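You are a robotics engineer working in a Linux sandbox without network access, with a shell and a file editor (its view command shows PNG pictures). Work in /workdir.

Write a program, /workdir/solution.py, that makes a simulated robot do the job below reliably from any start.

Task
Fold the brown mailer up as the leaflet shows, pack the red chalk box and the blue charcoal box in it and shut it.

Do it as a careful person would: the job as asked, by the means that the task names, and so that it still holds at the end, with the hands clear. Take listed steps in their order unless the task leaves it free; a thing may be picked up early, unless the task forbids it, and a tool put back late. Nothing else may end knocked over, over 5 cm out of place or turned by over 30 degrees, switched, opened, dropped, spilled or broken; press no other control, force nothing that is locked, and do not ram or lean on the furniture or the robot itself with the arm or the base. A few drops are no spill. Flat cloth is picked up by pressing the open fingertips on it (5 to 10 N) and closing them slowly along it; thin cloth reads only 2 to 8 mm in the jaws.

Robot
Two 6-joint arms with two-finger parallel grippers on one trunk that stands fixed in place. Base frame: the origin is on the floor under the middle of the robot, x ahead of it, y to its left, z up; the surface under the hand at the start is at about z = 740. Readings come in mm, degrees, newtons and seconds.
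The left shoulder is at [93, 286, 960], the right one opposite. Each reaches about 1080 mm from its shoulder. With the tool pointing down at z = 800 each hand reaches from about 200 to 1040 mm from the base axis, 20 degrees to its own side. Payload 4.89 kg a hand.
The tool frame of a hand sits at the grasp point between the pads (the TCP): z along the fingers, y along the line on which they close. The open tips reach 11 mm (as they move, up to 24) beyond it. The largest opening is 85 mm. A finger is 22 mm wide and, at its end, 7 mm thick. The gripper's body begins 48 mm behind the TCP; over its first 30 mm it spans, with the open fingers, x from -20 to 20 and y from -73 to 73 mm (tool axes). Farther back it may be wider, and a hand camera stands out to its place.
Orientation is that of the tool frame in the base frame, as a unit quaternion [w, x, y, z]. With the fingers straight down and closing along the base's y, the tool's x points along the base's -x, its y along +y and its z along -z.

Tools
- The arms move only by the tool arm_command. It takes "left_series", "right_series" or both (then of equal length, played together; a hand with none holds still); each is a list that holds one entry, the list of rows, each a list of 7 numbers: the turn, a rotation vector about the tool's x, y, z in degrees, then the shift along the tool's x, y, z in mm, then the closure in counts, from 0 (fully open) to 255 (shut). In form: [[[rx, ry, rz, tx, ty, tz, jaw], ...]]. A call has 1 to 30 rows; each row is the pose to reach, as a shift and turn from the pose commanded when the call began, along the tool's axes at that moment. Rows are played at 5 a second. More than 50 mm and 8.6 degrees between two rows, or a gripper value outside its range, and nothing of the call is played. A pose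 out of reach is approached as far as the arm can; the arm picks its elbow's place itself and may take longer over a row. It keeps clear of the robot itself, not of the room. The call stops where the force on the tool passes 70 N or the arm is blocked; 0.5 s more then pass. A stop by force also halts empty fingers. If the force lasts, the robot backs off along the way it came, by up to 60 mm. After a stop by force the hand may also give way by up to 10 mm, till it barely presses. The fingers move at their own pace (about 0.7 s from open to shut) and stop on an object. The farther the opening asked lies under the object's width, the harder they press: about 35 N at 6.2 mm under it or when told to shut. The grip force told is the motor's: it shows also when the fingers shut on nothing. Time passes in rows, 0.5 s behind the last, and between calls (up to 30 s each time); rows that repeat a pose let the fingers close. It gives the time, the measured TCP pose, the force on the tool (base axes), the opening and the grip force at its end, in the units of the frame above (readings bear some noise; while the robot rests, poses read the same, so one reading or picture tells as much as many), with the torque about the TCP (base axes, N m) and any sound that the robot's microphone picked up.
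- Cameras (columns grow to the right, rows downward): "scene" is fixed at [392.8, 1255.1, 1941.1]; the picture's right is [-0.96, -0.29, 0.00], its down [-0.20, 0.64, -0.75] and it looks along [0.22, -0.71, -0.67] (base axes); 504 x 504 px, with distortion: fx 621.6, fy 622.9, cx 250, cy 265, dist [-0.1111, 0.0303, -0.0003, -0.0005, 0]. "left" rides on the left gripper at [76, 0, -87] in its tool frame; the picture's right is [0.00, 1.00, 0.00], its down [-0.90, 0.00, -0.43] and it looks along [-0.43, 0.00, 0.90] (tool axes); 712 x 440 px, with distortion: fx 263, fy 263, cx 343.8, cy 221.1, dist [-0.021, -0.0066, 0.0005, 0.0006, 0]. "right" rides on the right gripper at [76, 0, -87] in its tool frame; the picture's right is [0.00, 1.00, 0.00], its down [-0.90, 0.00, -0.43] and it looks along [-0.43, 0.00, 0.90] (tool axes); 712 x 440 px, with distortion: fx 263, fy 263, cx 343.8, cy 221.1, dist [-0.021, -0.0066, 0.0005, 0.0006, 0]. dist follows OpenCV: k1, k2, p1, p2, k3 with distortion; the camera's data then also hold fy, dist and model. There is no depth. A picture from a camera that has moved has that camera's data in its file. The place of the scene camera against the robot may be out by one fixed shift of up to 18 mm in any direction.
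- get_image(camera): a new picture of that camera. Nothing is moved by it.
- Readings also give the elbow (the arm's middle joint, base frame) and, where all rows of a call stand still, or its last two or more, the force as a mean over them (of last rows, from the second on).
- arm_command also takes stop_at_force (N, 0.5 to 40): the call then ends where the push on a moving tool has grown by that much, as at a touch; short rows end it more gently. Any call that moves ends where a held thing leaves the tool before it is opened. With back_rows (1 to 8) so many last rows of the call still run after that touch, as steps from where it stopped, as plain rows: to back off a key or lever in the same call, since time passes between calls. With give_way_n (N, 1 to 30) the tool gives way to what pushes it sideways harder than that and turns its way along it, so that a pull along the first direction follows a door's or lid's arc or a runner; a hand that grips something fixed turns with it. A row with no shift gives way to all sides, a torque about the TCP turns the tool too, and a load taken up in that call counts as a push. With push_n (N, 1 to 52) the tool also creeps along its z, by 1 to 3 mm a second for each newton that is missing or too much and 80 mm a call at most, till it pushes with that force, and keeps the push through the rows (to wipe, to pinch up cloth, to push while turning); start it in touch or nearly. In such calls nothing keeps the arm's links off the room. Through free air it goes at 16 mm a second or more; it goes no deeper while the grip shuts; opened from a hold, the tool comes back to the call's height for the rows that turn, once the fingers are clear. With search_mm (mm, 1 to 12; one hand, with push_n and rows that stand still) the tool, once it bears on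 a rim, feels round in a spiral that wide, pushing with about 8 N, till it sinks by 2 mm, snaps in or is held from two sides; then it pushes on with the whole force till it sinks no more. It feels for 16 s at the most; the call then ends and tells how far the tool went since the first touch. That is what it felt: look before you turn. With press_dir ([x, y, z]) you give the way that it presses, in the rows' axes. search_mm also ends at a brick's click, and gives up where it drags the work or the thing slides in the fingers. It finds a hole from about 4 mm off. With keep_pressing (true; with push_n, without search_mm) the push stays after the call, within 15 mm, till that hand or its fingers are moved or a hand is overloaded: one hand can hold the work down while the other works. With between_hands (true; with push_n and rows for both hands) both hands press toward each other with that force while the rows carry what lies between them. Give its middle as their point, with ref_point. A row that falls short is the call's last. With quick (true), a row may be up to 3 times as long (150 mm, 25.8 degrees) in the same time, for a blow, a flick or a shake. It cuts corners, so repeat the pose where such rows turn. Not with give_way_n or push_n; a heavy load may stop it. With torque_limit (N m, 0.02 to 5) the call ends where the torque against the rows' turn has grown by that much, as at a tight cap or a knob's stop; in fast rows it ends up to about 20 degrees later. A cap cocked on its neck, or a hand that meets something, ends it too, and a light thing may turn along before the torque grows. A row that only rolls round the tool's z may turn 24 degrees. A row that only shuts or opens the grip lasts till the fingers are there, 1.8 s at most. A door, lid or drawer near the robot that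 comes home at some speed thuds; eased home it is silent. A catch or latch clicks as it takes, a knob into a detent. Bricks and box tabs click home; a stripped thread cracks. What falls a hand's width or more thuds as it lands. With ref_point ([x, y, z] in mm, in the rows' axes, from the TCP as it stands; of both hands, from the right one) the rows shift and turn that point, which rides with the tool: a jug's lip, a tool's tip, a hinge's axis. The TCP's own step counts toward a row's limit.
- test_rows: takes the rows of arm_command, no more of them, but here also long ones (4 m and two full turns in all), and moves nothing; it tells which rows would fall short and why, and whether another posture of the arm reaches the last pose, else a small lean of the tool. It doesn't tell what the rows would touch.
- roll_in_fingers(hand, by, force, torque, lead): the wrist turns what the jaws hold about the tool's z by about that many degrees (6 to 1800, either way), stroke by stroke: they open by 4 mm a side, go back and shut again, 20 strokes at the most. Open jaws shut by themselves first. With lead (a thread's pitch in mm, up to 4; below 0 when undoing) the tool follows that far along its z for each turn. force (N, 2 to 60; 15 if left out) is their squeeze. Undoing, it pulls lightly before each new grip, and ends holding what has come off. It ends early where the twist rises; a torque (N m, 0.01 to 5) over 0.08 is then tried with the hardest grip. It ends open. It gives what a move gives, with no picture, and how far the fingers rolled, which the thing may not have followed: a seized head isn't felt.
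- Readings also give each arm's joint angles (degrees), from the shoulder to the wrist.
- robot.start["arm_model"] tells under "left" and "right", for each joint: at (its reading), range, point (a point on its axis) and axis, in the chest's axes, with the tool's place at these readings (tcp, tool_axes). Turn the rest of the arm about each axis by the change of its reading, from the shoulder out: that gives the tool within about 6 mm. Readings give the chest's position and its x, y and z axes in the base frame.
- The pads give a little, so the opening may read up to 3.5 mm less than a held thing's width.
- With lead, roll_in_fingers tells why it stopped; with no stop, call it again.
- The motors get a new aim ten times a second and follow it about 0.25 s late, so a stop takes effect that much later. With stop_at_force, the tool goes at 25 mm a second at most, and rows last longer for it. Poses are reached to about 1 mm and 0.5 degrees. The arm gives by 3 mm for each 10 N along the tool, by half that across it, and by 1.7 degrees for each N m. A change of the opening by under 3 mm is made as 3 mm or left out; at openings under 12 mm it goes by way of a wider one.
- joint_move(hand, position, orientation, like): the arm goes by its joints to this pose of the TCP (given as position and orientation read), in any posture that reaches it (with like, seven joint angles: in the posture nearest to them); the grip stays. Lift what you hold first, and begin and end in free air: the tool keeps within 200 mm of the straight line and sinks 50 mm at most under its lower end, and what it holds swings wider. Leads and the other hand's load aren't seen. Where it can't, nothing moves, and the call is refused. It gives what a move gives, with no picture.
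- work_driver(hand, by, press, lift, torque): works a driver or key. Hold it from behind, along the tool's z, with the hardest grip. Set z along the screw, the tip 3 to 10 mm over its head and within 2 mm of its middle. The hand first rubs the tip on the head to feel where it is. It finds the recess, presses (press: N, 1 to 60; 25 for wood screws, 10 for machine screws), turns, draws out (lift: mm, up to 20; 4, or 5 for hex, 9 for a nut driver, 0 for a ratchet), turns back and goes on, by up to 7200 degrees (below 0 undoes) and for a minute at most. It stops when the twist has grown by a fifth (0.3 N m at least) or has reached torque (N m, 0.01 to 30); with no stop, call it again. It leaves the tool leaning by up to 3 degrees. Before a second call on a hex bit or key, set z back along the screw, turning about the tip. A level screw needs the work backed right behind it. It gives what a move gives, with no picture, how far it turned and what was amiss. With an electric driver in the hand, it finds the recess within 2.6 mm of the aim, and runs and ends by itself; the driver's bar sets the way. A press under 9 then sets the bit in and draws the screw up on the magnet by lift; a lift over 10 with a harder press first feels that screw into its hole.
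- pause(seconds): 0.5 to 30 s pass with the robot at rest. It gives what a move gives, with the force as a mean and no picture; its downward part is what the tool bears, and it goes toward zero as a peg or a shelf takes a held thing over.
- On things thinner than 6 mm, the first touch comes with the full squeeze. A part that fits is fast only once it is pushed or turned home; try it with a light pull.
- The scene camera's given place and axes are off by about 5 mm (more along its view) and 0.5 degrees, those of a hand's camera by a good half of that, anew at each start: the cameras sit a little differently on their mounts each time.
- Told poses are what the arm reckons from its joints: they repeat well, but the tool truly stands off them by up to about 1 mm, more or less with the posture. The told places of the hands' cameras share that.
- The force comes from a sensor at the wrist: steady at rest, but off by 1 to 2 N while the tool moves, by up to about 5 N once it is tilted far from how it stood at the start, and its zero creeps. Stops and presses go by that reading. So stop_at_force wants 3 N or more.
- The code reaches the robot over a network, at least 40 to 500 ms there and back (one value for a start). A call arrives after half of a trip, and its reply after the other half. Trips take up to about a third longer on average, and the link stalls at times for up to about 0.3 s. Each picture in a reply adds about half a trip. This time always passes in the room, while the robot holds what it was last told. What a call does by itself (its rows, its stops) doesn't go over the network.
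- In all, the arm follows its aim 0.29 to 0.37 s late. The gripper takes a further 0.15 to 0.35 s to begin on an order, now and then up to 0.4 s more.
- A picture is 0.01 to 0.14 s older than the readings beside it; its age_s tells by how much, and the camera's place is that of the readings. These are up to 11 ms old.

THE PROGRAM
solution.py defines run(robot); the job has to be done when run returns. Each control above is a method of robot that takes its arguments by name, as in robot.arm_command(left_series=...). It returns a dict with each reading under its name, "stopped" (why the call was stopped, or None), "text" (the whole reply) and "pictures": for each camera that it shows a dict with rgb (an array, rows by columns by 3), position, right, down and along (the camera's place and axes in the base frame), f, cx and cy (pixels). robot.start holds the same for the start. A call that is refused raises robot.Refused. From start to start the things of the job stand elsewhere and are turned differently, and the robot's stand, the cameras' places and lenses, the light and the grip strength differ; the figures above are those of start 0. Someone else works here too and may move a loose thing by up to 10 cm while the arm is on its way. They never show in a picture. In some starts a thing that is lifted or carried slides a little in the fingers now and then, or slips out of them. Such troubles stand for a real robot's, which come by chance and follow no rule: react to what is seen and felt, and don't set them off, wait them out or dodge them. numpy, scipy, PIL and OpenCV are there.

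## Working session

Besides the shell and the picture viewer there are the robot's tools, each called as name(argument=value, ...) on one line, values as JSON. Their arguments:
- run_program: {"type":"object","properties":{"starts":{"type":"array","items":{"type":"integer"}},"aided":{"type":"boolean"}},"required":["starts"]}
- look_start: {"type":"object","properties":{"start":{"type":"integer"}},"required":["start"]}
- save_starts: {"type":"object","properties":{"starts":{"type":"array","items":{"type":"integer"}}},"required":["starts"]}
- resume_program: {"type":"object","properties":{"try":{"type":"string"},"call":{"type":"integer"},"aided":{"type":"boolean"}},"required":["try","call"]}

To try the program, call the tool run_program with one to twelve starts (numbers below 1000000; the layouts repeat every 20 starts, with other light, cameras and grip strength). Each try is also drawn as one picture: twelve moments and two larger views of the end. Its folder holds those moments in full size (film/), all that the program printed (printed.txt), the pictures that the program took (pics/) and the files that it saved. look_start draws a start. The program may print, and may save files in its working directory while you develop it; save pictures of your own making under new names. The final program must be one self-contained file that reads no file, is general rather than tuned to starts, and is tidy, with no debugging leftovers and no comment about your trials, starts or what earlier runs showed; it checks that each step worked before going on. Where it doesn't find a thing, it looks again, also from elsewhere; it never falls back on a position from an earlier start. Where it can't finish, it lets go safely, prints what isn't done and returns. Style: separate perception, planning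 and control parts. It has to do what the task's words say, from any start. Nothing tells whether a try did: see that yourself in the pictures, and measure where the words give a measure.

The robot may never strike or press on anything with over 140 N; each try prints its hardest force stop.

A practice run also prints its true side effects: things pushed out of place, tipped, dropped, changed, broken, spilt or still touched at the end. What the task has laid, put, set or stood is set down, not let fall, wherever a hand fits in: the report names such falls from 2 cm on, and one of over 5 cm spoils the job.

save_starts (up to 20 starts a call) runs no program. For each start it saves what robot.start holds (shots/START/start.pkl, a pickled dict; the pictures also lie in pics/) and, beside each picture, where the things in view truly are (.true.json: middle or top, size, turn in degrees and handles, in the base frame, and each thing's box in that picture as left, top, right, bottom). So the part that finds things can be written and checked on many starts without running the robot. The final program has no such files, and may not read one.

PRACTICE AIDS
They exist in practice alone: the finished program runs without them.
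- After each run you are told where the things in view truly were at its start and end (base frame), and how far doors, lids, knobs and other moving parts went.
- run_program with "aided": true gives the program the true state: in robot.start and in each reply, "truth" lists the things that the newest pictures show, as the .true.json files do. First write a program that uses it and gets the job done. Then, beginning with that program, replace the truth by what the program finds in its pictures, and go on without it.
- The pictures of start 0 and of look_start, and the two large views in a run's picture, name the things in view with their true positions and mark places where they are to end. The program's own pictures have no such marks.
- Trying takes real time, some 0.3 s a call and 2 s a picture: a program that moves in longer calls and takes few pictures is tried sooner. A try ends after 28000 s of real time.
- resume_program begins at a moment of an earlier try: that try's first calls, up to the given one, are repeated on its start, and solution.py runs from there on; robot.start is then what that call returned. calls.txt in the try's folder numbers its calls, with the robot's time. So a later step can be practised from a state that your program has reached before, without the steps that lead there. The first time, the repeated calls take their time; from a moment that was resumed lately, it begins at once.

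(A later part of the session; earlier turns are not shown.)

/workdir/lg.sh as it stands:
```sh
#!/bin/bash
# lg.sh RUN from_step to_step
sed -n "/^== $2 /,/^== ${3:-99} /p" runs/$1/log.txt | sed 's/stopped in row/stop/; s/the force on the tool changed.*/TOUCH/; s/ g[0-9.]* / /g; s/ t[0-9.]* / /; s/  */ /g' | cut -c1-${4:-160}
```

run_program(starts=[24,25,26,29,31,41])

```text
start 24: the program ran to its end; ended at 838 s after 340 calls; force stops 0; side effects: none; picture: runs/062_start24/film.png
truly, at the start (base frame, mm): brown mailer middle [742.0, 54.0, 741.0], turned -103.0 degrees; red chalk box middle [777.0, -254.0, 748.0], turned 103.0 degrees; brown mailer inside top [746.0, 53.0, 743.0], turned -103.0 degrees; blue charcoal box middle [825.0, 327.0, 748.0], turned -97.0 degrees; brown mailer right inner wall middle [700.0, -122.0, 741.0], turned to -0.0 degrees (shut 90.0, open 0.0); brown mailer right wall top middle [707.0, -92.0, 741.0], turned to -0.0 degrees (shut 90.0, open 0.0); brown mailer left front ear middle [690.0, 177.0, 741.0], turned to -0.0 degrees (shut 90.0, open 0.0); brown mailer left inner wall middle [784.0, 231.0, 741.0], turned to -0.0 degrees (shut 90.0, open 0.0); brown mailer left wall top middle [776.0, 200.0, 741.0], turned to -0.0 degrees (shut 90.0, open 0.0); brown mailer right outer wall middle [715.0, -60.0, 741.0], turned to -0.0 degrees (shut 90.0, open 0.0); brown mailer left outer wall middle [769.0, 168.0, 741.0], turned to -0.0 degrees (shut 90.0, open 0.0); brown mailer right back ear middle [794.0, -69.0, 741.0], turned to 0.0 degrees (shut 90.0, open 0.0); brown mailer right front ear middle [640.0, -32.0, 741.0], turned to -0.0 degrees (shut 90.0, open 0.0); brown mailer right lid wing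 middle [874.0, -78.0, 741.0], turned to 0.0 degrees (shut 90.0, open 0.0); brown mailer front wall middle [664.0, 73.0, 741.0], turned to 0.0 degrees (shut 90.0, open 0.0); brown mailer left back ear middle [844.0, 140.0, 741.0], turned to 0.0 degrees (shut 90.0, open 0.0)
truly, at the end (base frame, mm): brown mailer middle [725.0, 1.0, 741.0], turned -90.0 degrees; red chalk box middle [714.0, -13.0, 751.0], turned 89.0 degrees; brown mailer inside top [729.0, 1.0, 743.0], turned -90.0 degrees; blue charcoal box middle [756.0, 9.0, 751.0], turned -90.0 degrees; brown mailer left wall top middle [725.0, 86.0, 800.0], turned to 90.2 degrees (shut 90.0, open 0.0); brown mailer right wall top middle [724.0, -84.0, 799.0], turned to 91.2 degrees (shut 90.0, open 0.0); brown mailer left outer wall middle [725.0, 89.0, 771.0], turned to 89.5 degrees (shut 90.0, open 0.0); brown mailer right outer wall middle [724.0, -88.0, 771.0], turned to 89.5 degrees (shut 90.0, open 0.0); brown mailer left lid wing middle [726.0, 77.0, 777.0], turned to 92.6 degrees (shut 90.0, open 0.0); brown mailer right lid wing middle [725.0, -74.0, 777.0], turned to 94.6 degrees (shut 90.0, open 0.0); brown mailer left inner wall middle [725.0, 82.0, 771.0], turned to 89.1 degrees (shut 90.0, open 0.0); brown mailer right inner wall middle [724.0, -81.0, 771.0], turned to 88.1 degrees (shut 90.0, open 0.0); brown mailer lid middle [725.0, 1.0, 798.0], turned to 90.8 degrees (shut 90.0, open 0.0); brown mailer tuck flap middle [676.0, 1.0, 770.0], turned to 88.8 degrees (shut 90.0, open 0.0); brown mailer front wall middle [673.0, 1.0, 770.0], turned to 89.2 degrees (shut 90.0, open 0.0); brown mailer back wall middle [776.0, 0.0, 771.0], turned to 91.2 degrees (shut 90.0, open 0.0)
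truly, parts that move: brown mailer right inner wall turns from 90 (shut) to 0 (open) degrees: -0 at the start, -0 to 110.8 on the way, 88.1 at the end; brown mailer right wall top turns from 90 (shut) to 0 (open) degrees: -0 at the start, -0 to 95.7 on the way, 91.2 at the end; brown mailer left front ear turns from 90 (shut) to 0 (open) degrees: -0 at the start, -27.9 to 151.8 on the way, 89.4 at the end; brown mailer left inner wall turns from 90 (shut) to 0 (open) degrees: -0 at the start, -0 to 109.7 on the way, 89.1 at the end; brown mailer left wall top turns from 90 (shut) to 0 (open) degrees: -0 at the start, -0 to 99.3 on the way, 90.2 at the end; brown mailer right outer wall turns from 90 (shut) to 0 (open) degrees: -0 at the start, -0 to 90.8 on the way, 89.5 at the end; brown mailer left outer wall turns from 90 (shut) to 0 (open) degrees: -0 at the start, -0 to 90.4 on the way, 89.5 at the end; brown mailer right back ear turns from 90 (shut) to 0 (open) degrees: 0 at the start, -25.2 to 144.4 on the way, 89.5 at the end
The mailer is folded, packed and shut.

start 25: the program ran to its end; ended at 480 s after 180 calls; force stops 1, the hardest at 70 N; side effects: none; picture: runs/062_start25/film.png
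truly, at the start (base frame, mm): brown mailer middle [748.0, 190.0, 741.0], turned -126.0 degrees; red chalk box middle [852.0, -102.0, 748.0], turned -128.0 degrees; brown mailer inside top [752.0, 188.0, 743.0], turned -126.0 degrees; blue charcoal box middle [719.0, 442.0, 748.0], turned 44.0 degrees; brown mailer left front ear middle [746.0, 324.0, 741.0], turned to -0.0 degrees (shut 90.0, open 0.0); brown mailer front wall middle [683.0, 237.0, 741.0], turned to 0.0 degrees (shut 90.0, open 0.0); brown mailer left outer wall middle [817.0, 286.0, 741.0], turned to -0.0 degrees (shut 90.0, open 0.0); brown mailer left wall top middle [835.0, 312.0, 741.0], turned to -0.0 degrees (shut 90.0, open 0.0); brown mailer left inner wall middle [854.0, 338.0, 741.0], turned to -0.0 degrees (shut 90.0, open 0.0); brown mailer right front ear middle [621.0, 149.0, 741.0], turned to -0.0 degrees (shut 90.0, open 0.0); brown mailer left back ear middle [875.0, 232.0, 741.0], turned to 0.0 degrees (shut 90.0, open 0.0); brown mailer right outer wall middle [680.0, 95.0, 741.0], turned to -0.0 degrees (shut 90.0, open 0.0); brown mailer back wall middle [814.0, 144.0, 741.0], turned to -0.0 degrees (shut 90.0, open 0.0); brown mailer right wall top middle [661.0, 68.0, 741.0], turned to -0.0 degrees (shut 90.0, open 0.0)
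truly, at the end (base frame, mm): brown mailer middle [612.0, -10.0, 741.0], turned -88.0 degrees; red chalk box middle [705.0, -361.0, 748.0], turned -176.0 degrees; brown mailer inside top [616.0, -9.0, 743.0], turned -88.0 degrees; blue charcoal box middle [719.0, 442.0, 748.0], turned 44.0 degrees; brown mailer right lid wing middle [666.0, -106.0, 850.0], turned to 9.5 degrees (shut 90.0, open 0.0); brown mailer left lid wing middle [664.0, 90.0, 850.0], turned to 0.0 degrees (shut 90.0, open 0.0); brown mailer tuck flap middle [669.0, -8.0, 925.0], turned to 0.1 degrees (shut 90.0, open 0.0); brown mailer right wall top middle [614.0, -95.0, 799.0], turned to 92.8 degrees (shut 90.0, open 0.0); brown mailer left inner wall middle [608.0, 109.0, 820.0], turned to 1.1 degrees (shut 90.0, open 0.0); brown mailer lid middle [667.0, -8.0, 849.0], turned to -0.6 degrees (shut 90.0, open 0.0); brown mailer right inner wall middle [614.0, -91.0, 771.0], turned to 86.5 degrees (shut 90.0, open 0.0); brown mailer right outer wall middle [614.0, -98.0, 771.0], turned to 89.5 degrees (shut 90.0, open 0.0); brown mailer left wall top middle [608.0, 115.0, 789.0], turned to 51.0 degrees (shut 90.0, open 0.0); brown mailer front wall middle [560.0, -11.0, 770.0], turned to 88.5 degrees (shut 90.0, open 0.0); brown mailer left front ear middle [579.0, 76.0, 770.0], turned to 86.5 degrees (shut 90.0, open 0.0); brown mailer left back ear middle [639.0, 78.0, 770.0], turned to 84.9 degrees (shut 90.0, open 0.0)
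truly, parts that move: brown mailer left front ear turns from 90 (shut) to 0 (open) degrees: -0 at the start, -27.4 to 150.1 on the way, 86.5 at the end; brown mailer front wall turns from 90 (shut) to 0 (open) degrees: 0 at the start, -0.5 to 146.3 on the way, 88.5 at the end; brown mailer left outer wall turns from 90 (shut) to 0 (open) degrees: -0 at the start, -0 to 90.4 on the way, 88.3 at the end; brown mailer left wall top turns from 90 (shut) to 0 (open) degrees: -0 at the start, -0 to 97.2 on the way, 51 at the end; brown mailer left inner wall turns from 90 (shut) to 0 (open) degrees: -0 at the start, -0 to 11.7 on the way, 1.1 at the end; brown mailer right front ear turns from 90 (shut) to 0 (open) degrees: -0 at the start, -27.4 to 147.7 on the way, 89.4 at the end; brown mailer left back ear turns from 90 (shut) to 0 (open) degrees: 0 at the start, -23.9 to 144.9 on the way, 84.9 at the end; brown mailer right outer wall turns from 90 (shut) to 0 (open) degrees: -0 at the start, -0 to 90.4 on the way, 89.5 at the end
Stopped: an arm was stopped (stopped in row 2 (right hand): the force on the tool passed its limit at 70 N (the readings are from after the stop); the commanded pose is now the measured one). Not done: roll the inner walls down, fold the lid's wings, fold the tuck flap, pack the blue charcoal box, pack the red chalk box, shut the lid.

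start 26: the program ran to its end; ended at 869 s after 297 calls; force stops 0; side effects: none; picture: runs/062_start26/film.png
truly, at the start (base frame, mm): brown mailer middle [744.0, 221.0, 741.0], turned -67.0 degrees; red chalk box middle [849.0, -151.0, 748.0], turned -15.0 degrees; brown mailer inside top [748.0, 223.0, 743.0], turned -67.0 degrees; blue charcoal box middle [849.0, 488.0, 748.0], turned -9.0 degrees; brown mailer left inner wall middle [672.0, 388.0, 741.0], turned to -0.0 degrees (shut 90.0, open 0.0); brown mailer left wall top middle [684.0, 359.0, 741.0], turned to -0.0 degrees (shut 90.0, open 0.0); brown mailer left front ear middle [629.0, 288.0, 741.0], turned to -0.0 degrees (shut 90.0, open 0.0); brown mailer left outer wall middle [697.0, 329.0, 741.0], turned to -0.0 degrees (shut 90.0, open 0.0); brown mailer left back ear middle [774.0, 351.0, 741.0], turned to 0.0 degrees (shut 90.0, open 0.0); brown mailer front wall middle [670.0, 189.0, 741.0], turned to 0.0 degrees (shut 90.0, open 0.0); brown mailer left lid wing middle [851.0, 375.0, 741.0], turned to 0.0 degrees (shut 90.0, open 0.0); brown mailer back wall middle [818.0, 253.0, 741.0], turned to -0.0 degrees (shut 90.0, open 0.0); brown mailer lid middle [890.0, 285.0, 741.0], turned to -0.0 degrees (shut 90.0, open 0.0); brown mailer right front ear middle [714.0, 91.0, 741.0], turned to -0.0 degrees (shut 90.0, open 0.0); brown mailer right outer wall middle [791.0, 114.0, 741.0], turned to -0.0 degrees (shut 90.0, open 0.0)
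truly, at the end (base frame, mm): brown mailer middle [674.0, -1.0, 741.0], turned -90.0 degrees; red chalk box middle [662.0, -7.0, 751.0], turned 90.0 degrees; brown mailer inside top [678.0, -1.0, 743.0], turned -90.0 degrees; blue charcoal box middle [706.0, 2.0, 751.0], turned -90.0 degrees; brown mailer right wall top middle [673.0, -86.0, 799.0], turned to 91.0 degrees (shut 90.0, open 0.0); brown mailer left wall top middle [674.0, 85.0, 800.0], turned to 89.5 degrees (shut 90.0, open 0.0); brown mailer right outer wall middle [673.0, -89.0, 771.0], turned to 89.5 degrees (shut 90.0, open 0.0); brown mailer left outer wall middle [674.0, 88.0, 771.0], turned to 89.5 degrees (shut 90.0, open 0.0); brown mailer right lid wing middle [674.0, -75.0, 777.0], turned to 96.3 degrees (shut 90.0, open 0.0); brown mailer right inner wall middle [673.0, -82.0, 771.0], turned to 88.3 degrees (shut 90.0, open 0.0); brown mailer left lid wing middle [675.0, 75.0, 777.0], turned to 94.6 degrees (shut 90.0, open 0.0); brown mailer left inner wall middle [674.0, 81.0, 771.0], turned to 89.8 degrees (shut 90.0, open 0.0); brown mailer lid middle [674.0, -1.0, 798.0], turned to 91.0 degrees (shut 90.0, open 0.0); brown mailer front wall middle [622.0, 0.0, 770.0], turned to 89.2 degrees (shut 90.0, open 0.0); brown mailer tuck flap middle [625.0, 0.0, 770.0], turned to 88.5 degrees (shut 90.0, open 0.0); brown mailer back wall middle [725.0, -1.0, 771.0], turned to 91.2 degrees (shut 90.0, open 0.0)
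truly, parts that move: brown mailer left inner wall turns from 90 (shut) to 0 (open) degrees: -0 at the start, -0 to 109.4 on the way, 89.8 at the end; brown mailer left wall top turns from 90 (shut) to 0 (open) degrees: -0 at the start, -0 to 99.3 on the way, 89.5 at the end; brown mailer left front ear turns from 90 (shut) to 0 (open) degrees: -0 at the start, -27.8 to 144 on the way, 89.4 at the end; brown mailer left outer wall turns from 90 (shut) to 0 (open) degrees: -0 at the start, -0 to 90.4 on the way, 89.5 at the end; brown mailer left back ear turns from 90 (shut) to 0 (open) degrees: 0 at the start, -22.7 to 149.2 on the way, 89.4 at the end; brown mailer front wall turns from 90 (shut) to 0 (open) degrees: 0 at the start, -0.3 to 146.4 on the way, 89.2 at the end; brown mailer left lid wing turns from 90 (shut) to 0 (open) degrees: 0 at the start, 0 to 162.8 on the way, 94.6 at the end; brown mailer back wall turns from 90 (shut) to 0 (open) degrees: -0 at the start, -0.2 to 144.6 on the way, 91.2 at the end
The mailer is folded, packed and shut.

start 29: the program ran to its end; ended at 784 s after 298 calls; force stops 0; side effects: none; picture: runs/062_start29/film.png
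truly, at the start (base frame, mm): brown mailer middle [739.0, 25.0, 741.0], turned -99.0 degrees; red chalk box middle [809.0, -238.0, 748.0], turned -54.0 degrees; brown mailer inside top [743.0, 24.0, 743.0], turned -99.0 degrees; blue charcoal box middle [843.0, 354.0, 748.0], turned 155.0 degrees; brown mailer right inner wall middle [710.0, -154.0, 741.0], turned to -0.0 degrees (shut 90.0, open 0.0); brown mailer right wall top middle [715.0, -123.0, 741.0], turned to -0.0 degrees (shut 90.0, open 0.0); brown mailer left front ear middle [677.0, 143.0, 741.0], turned to -0.0 degrees (shut 90.0, open 0.0); brown mailer left inner wall middle [767.0, 204.0, 741.0], turned to -0.0 degrees (shut 90.0, open 0.0); brown mailer left wall top middle [762.0, 173.0, 741.0], turned to -0.0 degrees (shut 90.0, open 0.0); brown mailer right outer wall middle [720.0, -91.0, 741.0], turned to -0.0 degrees (shut 90.0, open 0.0); brown mailer right front ear middle [644.0, -69.0, 741.0], turned to -0.0 degrees (shut 90.0, open 0.0); brown mailer left outer wall middle [757.0, 141.0, 741.0], turned to -0.0 degrees (shut 90.0, open 0.0); brown mailer right back ear middle [800.0, -93.0, 741.0], turned to 0.0 degrees (shut 90.0, open 0.0); brown mailer front wall middle [659.0, 38.0, 741.0], turned to 0.0 degrees (shut 90.0, open 0.0); brown mailer left back ear middle [833.0, 119.0, 741.0], turned to 0.0 degrees (shut 90.0, open 0.0); brown mailer right lid wing middle [881.0, -97.0, 741.0], turned to 0.0 degrees (shut 90.0, open 0.0)
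truly, at the end (base frame, mm): brown mailer middle [674.0, 0.0, 741.0], turned -90.0 degrees; red chalk box middle [663.0, -11.0, 751.0], turned -91.0 degrees; brown mailer inside top [678.0, 0.0, 743.0], turned -90.0 degrees; blue charcoal box middle [706.0, 12.0, 751.0], turned 90.0 degrees; brown mailer left wall top middle [674.0, 86.0, 799.0], turned to 91.7 degrees (shut 90.0, open 0.0); brown mailer right wall top middle [674.0, -85.0, 799.0], turned to 91.5 degrees (shut 90.0, open 0.0); brown mailer left outer wall middle [674.0, 89.0, 771.0], turned to 89.5 degrees (shut 90.0, open 0.0); brown mailer right outer wall middle [674.0, -88.0, 771.0], turned to 89.5 degrees (shut 90.0, open 0.0); brown mailer left lid wing middle [675.0, 75.0, 776.0], turned to 95.3 degrees (shut 90.0, open 0.0); brown mailer left inner wall middle [674.0, 82.0, 771.0], turned to 87.6 degrees (shut 90.0, open 0.0); brown mailer right lid wing middle [675.0, -75.0, 776.0], turned to 94.6 degrees (shut 90.0, open 0.0); brown mailer right inner wall middle [674.0, -81.0, 771.0], turned to 87.8 degrees (shut 90.0, open 0.0); brown mailer lid middle [674.0, 0.0, 797.0], turned to 91.2 degrees (shut 90.0, open 0.0); brown mailer front wall middle [622.0, 0.0, 770.0], turned to 89.3 degrees (shut 90.0, open 0.0); brown mailer tuck flap middle [625.0, 0.0, 770.0], turned to 88.4 degrees (shut 90.0, open 0.0); brown mailer back wall middle [725.0, 0.0, 771.0], turned to 91.2 degrees (shut 90.0, open 0.0)
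truly, parts that move: brown mailer right inner wall turns from 90 (shut) to 0 (open) degrees: -0 at the start, -0 to 110.4 on the way, 87.8 at the end; brown mailer right wall top turns from 90 (shut) to 0 (open) degrees: -0 at the start, -0 to 94.9 on the way, 91.5 at the end; brown mailer left front ear turns from 90 (shut) to 0 (open) degrees: -0 at the start, -27.2 to 148.9 on the way, 89.4 at the end; brown mailer left inner wall turns from 90 (shut) to 0 (open) degrees: -0 at the start, -0 to 99.8 on the way, 87.6 at the end; brown mailer left wall top turns from 90 (shut) to 0 (open) degrees: -0 at the start, -0 to 99.3 on the way, 91.7 at the end; brown mailer right outer wall turns from 90 (shut) to 0 (open) degrees: -0 at the start, -0 to 90.7 on the way, 89.5 at the end; brown mailer right front ear turns from 90 (shut) to 0 (open) degrees: -0 at the start, -27.2 to 146.8 on the way, 89.4 at the end; brown mailer left outer wall turns from 90 (shut) to 0 (open) degrees: -0 at the start, -0 to 90.4 on the way, 89.5 at the end
The mailer is folded, packed and shut.

start 31: the program ran to its end; ended at 768 s after 303 calls; force stops 0; side effects: none; picture: runs/062_start31/film.png
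truly, at the start (base frame, mm): brown mailer middle [723.0, -4.0, 741.0], turned -113.0 degrees; red chalk box middle [851.0, -254.0, 748.0], turned -50.0 degrees; brown mailer inside top [726.0, -5.0, 743.0], turned -113.0 degrees; blue charcoal box middle [781.0, 364.0, 748.0], turned 161.0 degrees; brown mailer left front ear middle [692.0, 126.0, 741.0], turned to -0.0 degrees (shut 90.0, open 0.0); brown mailer right inner wall middle [652.0, -171.0, 741.0], turned to -0.0 degrees (shut 90.0, open 0.0); brown mailer left inner wall middle [794.0, 163.0, 741.0], turned to -0.0 degrees (shut 90.0, open 0.0); brown mailer left wall top middle [781.0, 134.0, 741.0], turned to -0.0 degrees (shut 90.0, open 0.0); brown mailer right wall top middle [664.0, -142.0, 741.0], turned to -0.0 degrees (shut 90.0, open 0.0); brown mailer left outer wall middle [769.0, 105.0, 741.0], turned to -0.0 degrees (shut 90.0, open 0.0); brown mailer front wall middle [649.0, 28.0, 741.0], turned to 0.0 degrees (shut 90.0, open 0.0); brown mailer right outer wall middle [677.0, -112.0, 741.0], turned to -0.0 degrees (shut 90.0, open 0.0); brown mailer right back ear middle [754.0, -133.0, 741.0], turned to 0.0 degrees (shut 90.0, open 0.0); brown mailer right lid wing middle [832.0, -156.0, 741.0], turned to 0.0 degrees (shut 90.0, open 0.0); brown mailer right front ear middle [608.0, -72.0, 741.0], turned to -0.0 degrees (shut 90.0, open 0.0); brown mailer left back ear middle [838.0, 64.0, 741.0], turned to 0.0 degrees (shut 90.0, open 0.0)
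truly, at the end (base frame, mm): brown mailer middle [673.0, 0.0, 741.0], turned -90.0 degrees; red chalk box middle [663.0, -11.0, 751.0], turned -92.0 degrees; brown mailer inside top [677.0, 0.0, 743.0], turned -90.0 degrees; blue charcoal box middle [705.0, -4.0, 751.0], turned 90.0 degrees; brown mailer right wall top middle [673.0, -86.0, 799.0], turned to 91.4 degrees (shut 90.0, open 0.0); brown mailer left wall top middle [673.0, 85.0, 800.0], turned to 89.9 degrees (shut 90.0, open 0.0); brown mailer right outer wall middle [673.0, -89.0, 771.0], turned to 89.5 degrees (shut 90.0, open 0.0); brown mailer left outer wall middle [673.0, 88.0, 771.0], turned to 89.5 degrees (shut 90.0, open 0.0); brown mailer right lid wing middle [674.0, -75.0, 777.0], turned to 95.9 degrees (shut 90.0, open 0.0); brown mailer right inner wall middle [673.0, -82.0, 771.0], turned to 87.9 degrees (shut 90.0, open 0.0); brown mailer left lid wing middle [674.0, 74.0, 777.0], turned to 95.9 degrees (shut 90.0, open 0.0); brown mailer left inner wall middle [673.0, 81.0, 771.0], turned to 89.4 degrees (shut 90.0, open 0.0); brown mailer lid middle [673.0, 0.0, 798.0], turned to 90.2 degrees (shut 90.0, open 0.0); brown mailer tuck flap middle [624.0, 0.0, 772.0], turned to 89.4 degrees (shut 90.0, open 0.0); brown mailer front wall middle [621.0, 0.0, 770.0], turned to 89.2 degrees (shut 90.0, open 0.0); brown mailer back wall middle [724.0, -1.0, 771.0], turned to 91.2 degrees (shut 90.0, open 0.0)
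truly, parts that move: brown mailer left front ear turns from 90 (shut) to 0 (open) degrees: -0 at the start, -27.9 to 147.9 on the way, 89.4 at the end; brown mailer right inner wall turns from 90 (shut) to 0 (open) degrees: -0 at the start, -0 to 110.7 on the way, 87.9 at the end; brown mailer left inner wall turns from 90 (shut) to 0 (open) degrees: -0 at the start, -0 to 109.5 on the way, 89.4 at the end; brown mailer left wall top turns from 90 (shut) to 0 (open) degrees: -0 at the start, -0 to 99.3 on the way, 89.9 at the end; brown mailer right wall top turns from 90 (shut) to 0 (open) degrees: -0 at the start, -0 to 95.1 on the way, 91.4 at the end; brown mailer left outer wall turns from 90 (shut) to 0 (open) degrees: -0 at the start, -0 to 90.4 on the way, 89.5 at the end; brown mailer front wall turns from 90 (shut) to 0 (open) degrees: 0 at the start, -0.4 to 146.7 on the way, 89.2 at the end; brown mailer right outer wall turns from 90 (shut) to 0 (open) degrees: -0 at the start, -0 to 91.2 on the way, 89.5 at the end
The mailer is folded, packed and shut.

start 41: the program ran to its end; ended at 472 s after 176 calls; force stops 0; side effects: none; picture: runs/062_start41/film.png
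truly, at the start (base frame, mm): brown mailer middle [764.0, -29.0, 741.0], turned 2.0 degrees; red chalk box middle [774.0, -286.0, 748.0], turned -113.0 degrees; brown mailer inside top [764.0, -25.0, 743.0], turned 2.0 degrees; blue charcoal box middle [804.0, 297.0, 748.0], turned 180.0 degrees; brown mailer left lid wing middle [661.0, 127.0, 741.0], turned to 0.0 degrees (shut 90.0, open 0.0); brown mailer left front ear middle [659.0, -112.0, 741.0], turned to -0.0 degrees (shut 90.0, open 0.0); brown mailer left inner wall middle [583.0, -35.0, 741.0], turned to -0.0 degrees (shut 90.0, open 0.0); brown mailer left wall top middle [614.0, -34.0, 741.0], turned to -0.0 degrees (shut 90.0, open 0.0); brown mailer tuck flap middle [757.0, 205.0, 741.0], turned to -0.0 degrees (shut 90.0, open 0.0); brown mailer left outer wall middle [647.0, -33.0, 741.0], turned to -0.0 degrees (shut 90.0, open 0.0); brown mailer left back ear middle [654.0, 46.0, 741.0], turned to 0.0 degrees (shut 90.0, open 0.0); brown mailer lid middle [759.0, 130.0, 741.0], turned to -0.0 degrees (shut 90.0, open 0.0); brown mailer front wall middle [767.0, -109.0, 741.0], turned to 0.0 degrees (shut 90.0, open 0.0); brown mailer back wall middle [762.0, 51.0, 741.0], turned to -0.0 degrees (shut 90.0, open 0.0)
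truly, at the end (base frame, mm): brown mailer middle [631.0, 5.0, 741.0], turned -76.0 degrees; red chalk box middle [695.0, -370.0, 748.0], turned -180.0 degrees; brown mailer inside top [635.0, 6.0, 743.0], turned -76.0 degrees; blue charcoal box middle [804.0, 297.0, 748.0], turned 180.0 degrees; brown mailer tuck flap middle [686.0, 19.0, 925.0], turned to -0.1 degrees (shut 90.0, open 0.0); brown mailer left lid wing middle [659.0, 114.0, 850.0], turned to 0.0 degrees (shut 90.0, open 0.0); brown mailer lid middle [683.0, 19.0, 849.0], turned to -0.9 degrees (shut 90.0, open 0.0); brown mailer left wall top middle [610.0, 88.0, 799.0], turned to 93.7 degrees (shut 90.0, open 0.0); brown mailer left inner wall middle [611.0, 84.0, 771.0], turned to 85.6 degrees (shut 90.0, open 0.0); brown mailer left outer wall middle [609.0, 91.0, 771.0], turned to 89.5 degrees (shut 90.0, open 0.0); brown mailer left front ear middle [581.0, 80.0, 769.0], turned to 89.4 degrees (shut 90.0, open 0.0); brown mailer left back ear middle [638.0, 95.0, 769.0], turned to 89.4 degrees (shut 90.0, open 0.0); brown mailer back wall middle [681.0, 18.0, 771.0], turned to 89.0 degrees (shut 90.0, open 0.0); brown mailer front wall middle [581.0, -8.0, 770.0], turned to 89.3 degrees (shut 90.0, open 0.0); brown mailer right lid wing middle [703.0, -77.0, 850.0], turned to 12.8 degrees (shut 90.0, open 0.0); brown mailer right wall top middle [652.0, -77.0, 799.0], turned to 93.5 degrees (shut 90.0, open 0.0)
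truly, parts that move: brown mailer left lid wing turns from 90 (shut) to 0 (open) degrees: 0 at the start, 0 to 0 on the way, 0 at the end; brown mailer left front ear turns from 90 (shut) to 0 (open) degrees: -0 at the start, -17 to 143.4 on the way, 89.4 at the end; brown mailer left inner wall turns from 90 (shut) to 0 (open) degrees: -0 at the start, -0 to 109.5 on the way, 85.6 at the end; brown mailer left wall top turns from 90 (shut) to 0 (open) degrees: -0 at the start, -0 to 99.4 on the way, 93.7 at the end; brown mailer tuck flap turns from 90 (shut) to 0 (open) degrees: -0 at the start, -0.1 to -0 on the way, -0.1 at the end; brown mailer left outer wall turns from 90 (shut) to 0 (open) degrees: -0 at the start, -0.2 to 90.4 on the way, 89.5 at the end; brown mailer left back ear turns from 90 (shut) to 0 (open) degrees: 0 at the start, -28.1 to 148 on the way, 89.4 at the end; brown mailer lid turns from 90 (shut) to 0 (open) degrees: -0 at the start, -4.4 to 4.4 on the way, -0.9 at the end
Stopped: the right hand found nothing to hold down. Not done: roll the inner walls down, fold the lid's wings, fold the tuck flap, pack the blue charcoal box, pack the red chalk box, shut the lid.
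```

```bash
cd /workdir; for s in 25 41; do echo start $s; awk '{d=$2-p; p=$2; if($1>=105) printf "%d:%.1f ",$1,d}' runs/062_start$s/calls.txt; echo; done; ./lg.sh 033_start15 7 8 200 | cut -c1-190
```

```text
start 25
105:4.0 106:2.2 107:3.7 108:3.8 109:4.1 110:2.4 111:1.4 112:1.6 113:3.5 114:2.2 115:2.9 116:5.8 117:3.8 118:4.0 119:4.9 120:1.4 121:2.3 122:3.0 123:1.3 124:2.8 125:5.7 126:3.6 127:4.1 128:4.8 129:1.4 130:1.5 131:2.0 132:5.4 133:2.3 134:2.8 135:6.6 136:3.7 137:4.0 138:4.9 139:1.4 140:2.3 141:3.0 142:1.3 143:2.8 144:6.9 145:2.6 146:5.4 147:3.7 148:4.0 149:4.9 150:1.4 151:1.6 152:1.7 153:1.3 154:2.8 155:2.2 156:3.7 157:3.5 158:1.0 159:3.0 160:1.0 161:2.7 162:1.4 163:1.5 164:3.6 165:1.3 166:2.8 167:2.8 168:3.3 169:1.3 170:3.0 171:1.3 172:1.6 173:2.7 174:2.0 175:1.9 176:3.6 177:1.0 178:2.3 179:2.2 180:7.0 
start 41
105:3.5 106:3.9 107:4.8 108:1.3 109:2.3 110:3.0 111:1.1 112:2.8 113:5.5 114:3.5 115:4.0 116:4.7 117:1.4 118:1.4 119:2.0 120:5.2 121:2.2 122:2.7 123:6.5 124:3.6 125:3.9 126:4.8 127:1.3 128:2.3 129:3.0 130:1.1 131:2.7 132:6.8 133:2.5 134:5.4 135:3.5 136:4.0 137:4.7 138:1.3 139:1.4 140:1.5 141:1.2 142:2.8 143:2.1 144:3.6 145:3.6 146:1.1 147:3.8 148:0.9 149:2.5 150:1.4 151:1.3 152:3.6 153:1.1 154:2.8 155:2.7 156:3.6 157:1.2 158:2.9 159:1.1 160:1.6 161:2.8 162:2.1 163:1.7 164:3.6 165:2.1 166:2.3 167:1.2 168:2.5 169:2.6 170:1.9 171:1.5 172:4.5 173:1.1 174:2.8 175:2.1 176:6.8 
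== 7 roll the inner walls down (after call 133)
#134 roll_sides.holding l:F[0.2 0.5 1.7] w0.0 | 
#135 roll_sides.holding l:F[0.4 0. 1.6] w0.0 | 
#136 holding.press l:F[-5.3 2.8 30.1] w0.0 | 
#137 roll_sides.roll r:F[-0.4 0.1 0.9] w49.6 | rout=48 
#138 roll_sides.roll r:F[-1.2 -3.1 3.6] w50.0 | rbe=95 rfe=90 rin=17 rout=90 rtop=76 
#139 roll_sides.roll r:F[ 1.2 -0.7 0.3] w34.8 | B=81 rbe=94 rin=70 rtop=78 stop 12 (right hand): the held thing left the tool; the commanded pose is now the measured one
#140 roll_sides.roll r:F[ 0.2 -1. 2.7] w34.8 | rbe=92 rfe=89 rin=71 rtop=79 
#141 roll_sides.roll r:F[-0.8 1.4 -0.9] w12.8 | rbe=89 rin=106 rtop=70 stop 9 (right hand): the held thing left the tool; the commanded pose is now the measured one
#142 roll_sides.roll r:F[-0.9 1.7 -0.6] w12.8 | 
#143 roll.pinch_wall r:F[-1. 0.7 -3.2] w9.2 | rbe=90 rfe=90 rin=111 rtop=69 
#144 holding.back_off l:F[0.8 0. 1.1] w0.0 | M=(0,-3,1,0,0) 
#145 roll_sides.holding l:F[0.4 0.1 1.3] w0.0 | 
#146 latch.holding l:F[0.4 0.4 1.8] w0.0 | 
#147 latch.holding l:F[-0.4 0.4 1.7] w0.0 | 
#148 holding.press l:F[-4.2 2.6 28.9] w0.0 | B=82 rin=105 rtop=76 
#149 latch.clicked r:F[-0.7 0.3 0.6] w13.6 | B=83 F=88 lid=-1 rbe=89 rfe=89 rin=90 rtop=89 heard: click
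#150 clicked.pinch_wall r:F[-1.1 -2.1 0.5] w9.6 | B=85 M=(0,-2,1,0,0) lid=-3 rfe=90 rtop=91 
#151 holding.back_off l:F[-0.4 -0.1 1.2] w0.0 | B=86 M=(-1,-2,1,0,0) lid=-4 rbe=90 rin=89 
#152 latch.holding l:F[-0.1 0.4 1.9] w0.0 | B=88 lid=-1 
#153 roll_sides l:F[ 0.5 -0.4 1.2] w0.0 | 
#154 roll_sides.roll l:F[ 0.6 -0.3 2.5] w49.6 | M=(-1,-2,0,0,0) lout=48 
#155 roll_sides.roll l:F[1.4 2.4 3.3] w50.0 | M=(0,-2,1,0,0) lbe=90 lfe=90 lin=7 lout=90 ltop=83 
#156 roll_sides.roll l:F[0.9 0.4 2.5] w34.8 | F=89 lin=49 ltop=99 rin=90 stop 12 (left hand): the held thing left the tool; the commanded pose is now the measured one
#157 roll_sides.roll l:F[0.9 0.2 4.3] w34.8 | 
#158 roll_sides.roll l:F[-0.1 -1.7 0.1] w14.4 | M=(-1,-2,3,0,1) lbe=89 lfe=89 lin=101 lout=89 ltop=72 rin=89 
#159 roll.pinch_wall l:F[-0.1 -0.1 -2.2] w9.6 | lbe=90 lfe=90 lin=110 lout=90 ltop=70 
#160 let_go_of_wall.grip r:F[-0.7 0.4 0.6] w31.6 | M=(0,-2,6,0,0) lin=109 ltop=71 rbe=89 rfe=89 rin=90 rtop=90 
#161 roll_sides.let_go_of_wall r:F[ 0. -0.2 -0.1] w31.6 | 
#162 latch.holding r:F[-0.8 -1.3 -0.9] w0.0 | M=(1,-2,5,0,3) lid=-2 ltop=72 
#163 latch.holding r:F[-0.8 -1.1 -0.5] w0.0 | M=(0,-3,5,0,3) lid=-3 
#164 holding.press r:F[-4.9 -5.6 29.7] w0.0 | M=(0,-2,3,1,3) lbe=89 lfe=89 lid=-4 lin=92 ltop=89 heard: click
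#165 holding.back_off r:F[-1. -0.9 -1.3] w0.0 | M=(1,-2,5,0,3) lid=-3 lin=90 ltop=90 
#166 latch.holding r:F[-0.4 -1.1 -1.4] w0.0 | B=89 M=(1,-3,5,0,3) lid=-1 
#167 roll_sides r:F[-0.3 -0.5 -0.8] w0.0 | 
#168 roll_sides l:F[ 0.1 -0.5 1.5] w9.6 | M=(0,59,6,0,3) 
#169 roll_sides.square_tray r:F[ 0.4 -0.4 -0.3] w30.0 | M=(0,-3,6,0,3) blue=(-359,114,7,154,0) red=(370,21,7,90,0) 
#170 square_tray.grip l:F[-0.1 -0.1 2. ] w16.4 | M=(0,-2,0,0,0) lin=91 ltop=89 
#171 roll_sides.square_tray l:F[ 0.8 -0.4 1.4] w16.4 | 
#172 roll_sides.square_tray r:F[ 0.6 -0.2 -0.1] w2.8 | F=90 M=(1,0,1,0,0) 
#173 roll_sides.square_tray r:F[ 0.6 -0.2 -0.3] w30.0 | M=(1,0,0,0,0) 
#174 square_tray.pinch_wall l:F[ 1. -0.3 1.7] w9.6 | M=(1,0,1,0,0) lin=92 
#175 roll_sides.square_tray r:F[-0.1 0.2 -0.4] w30.0 | 
== 8 fold the lid's wings (after call 175)
```

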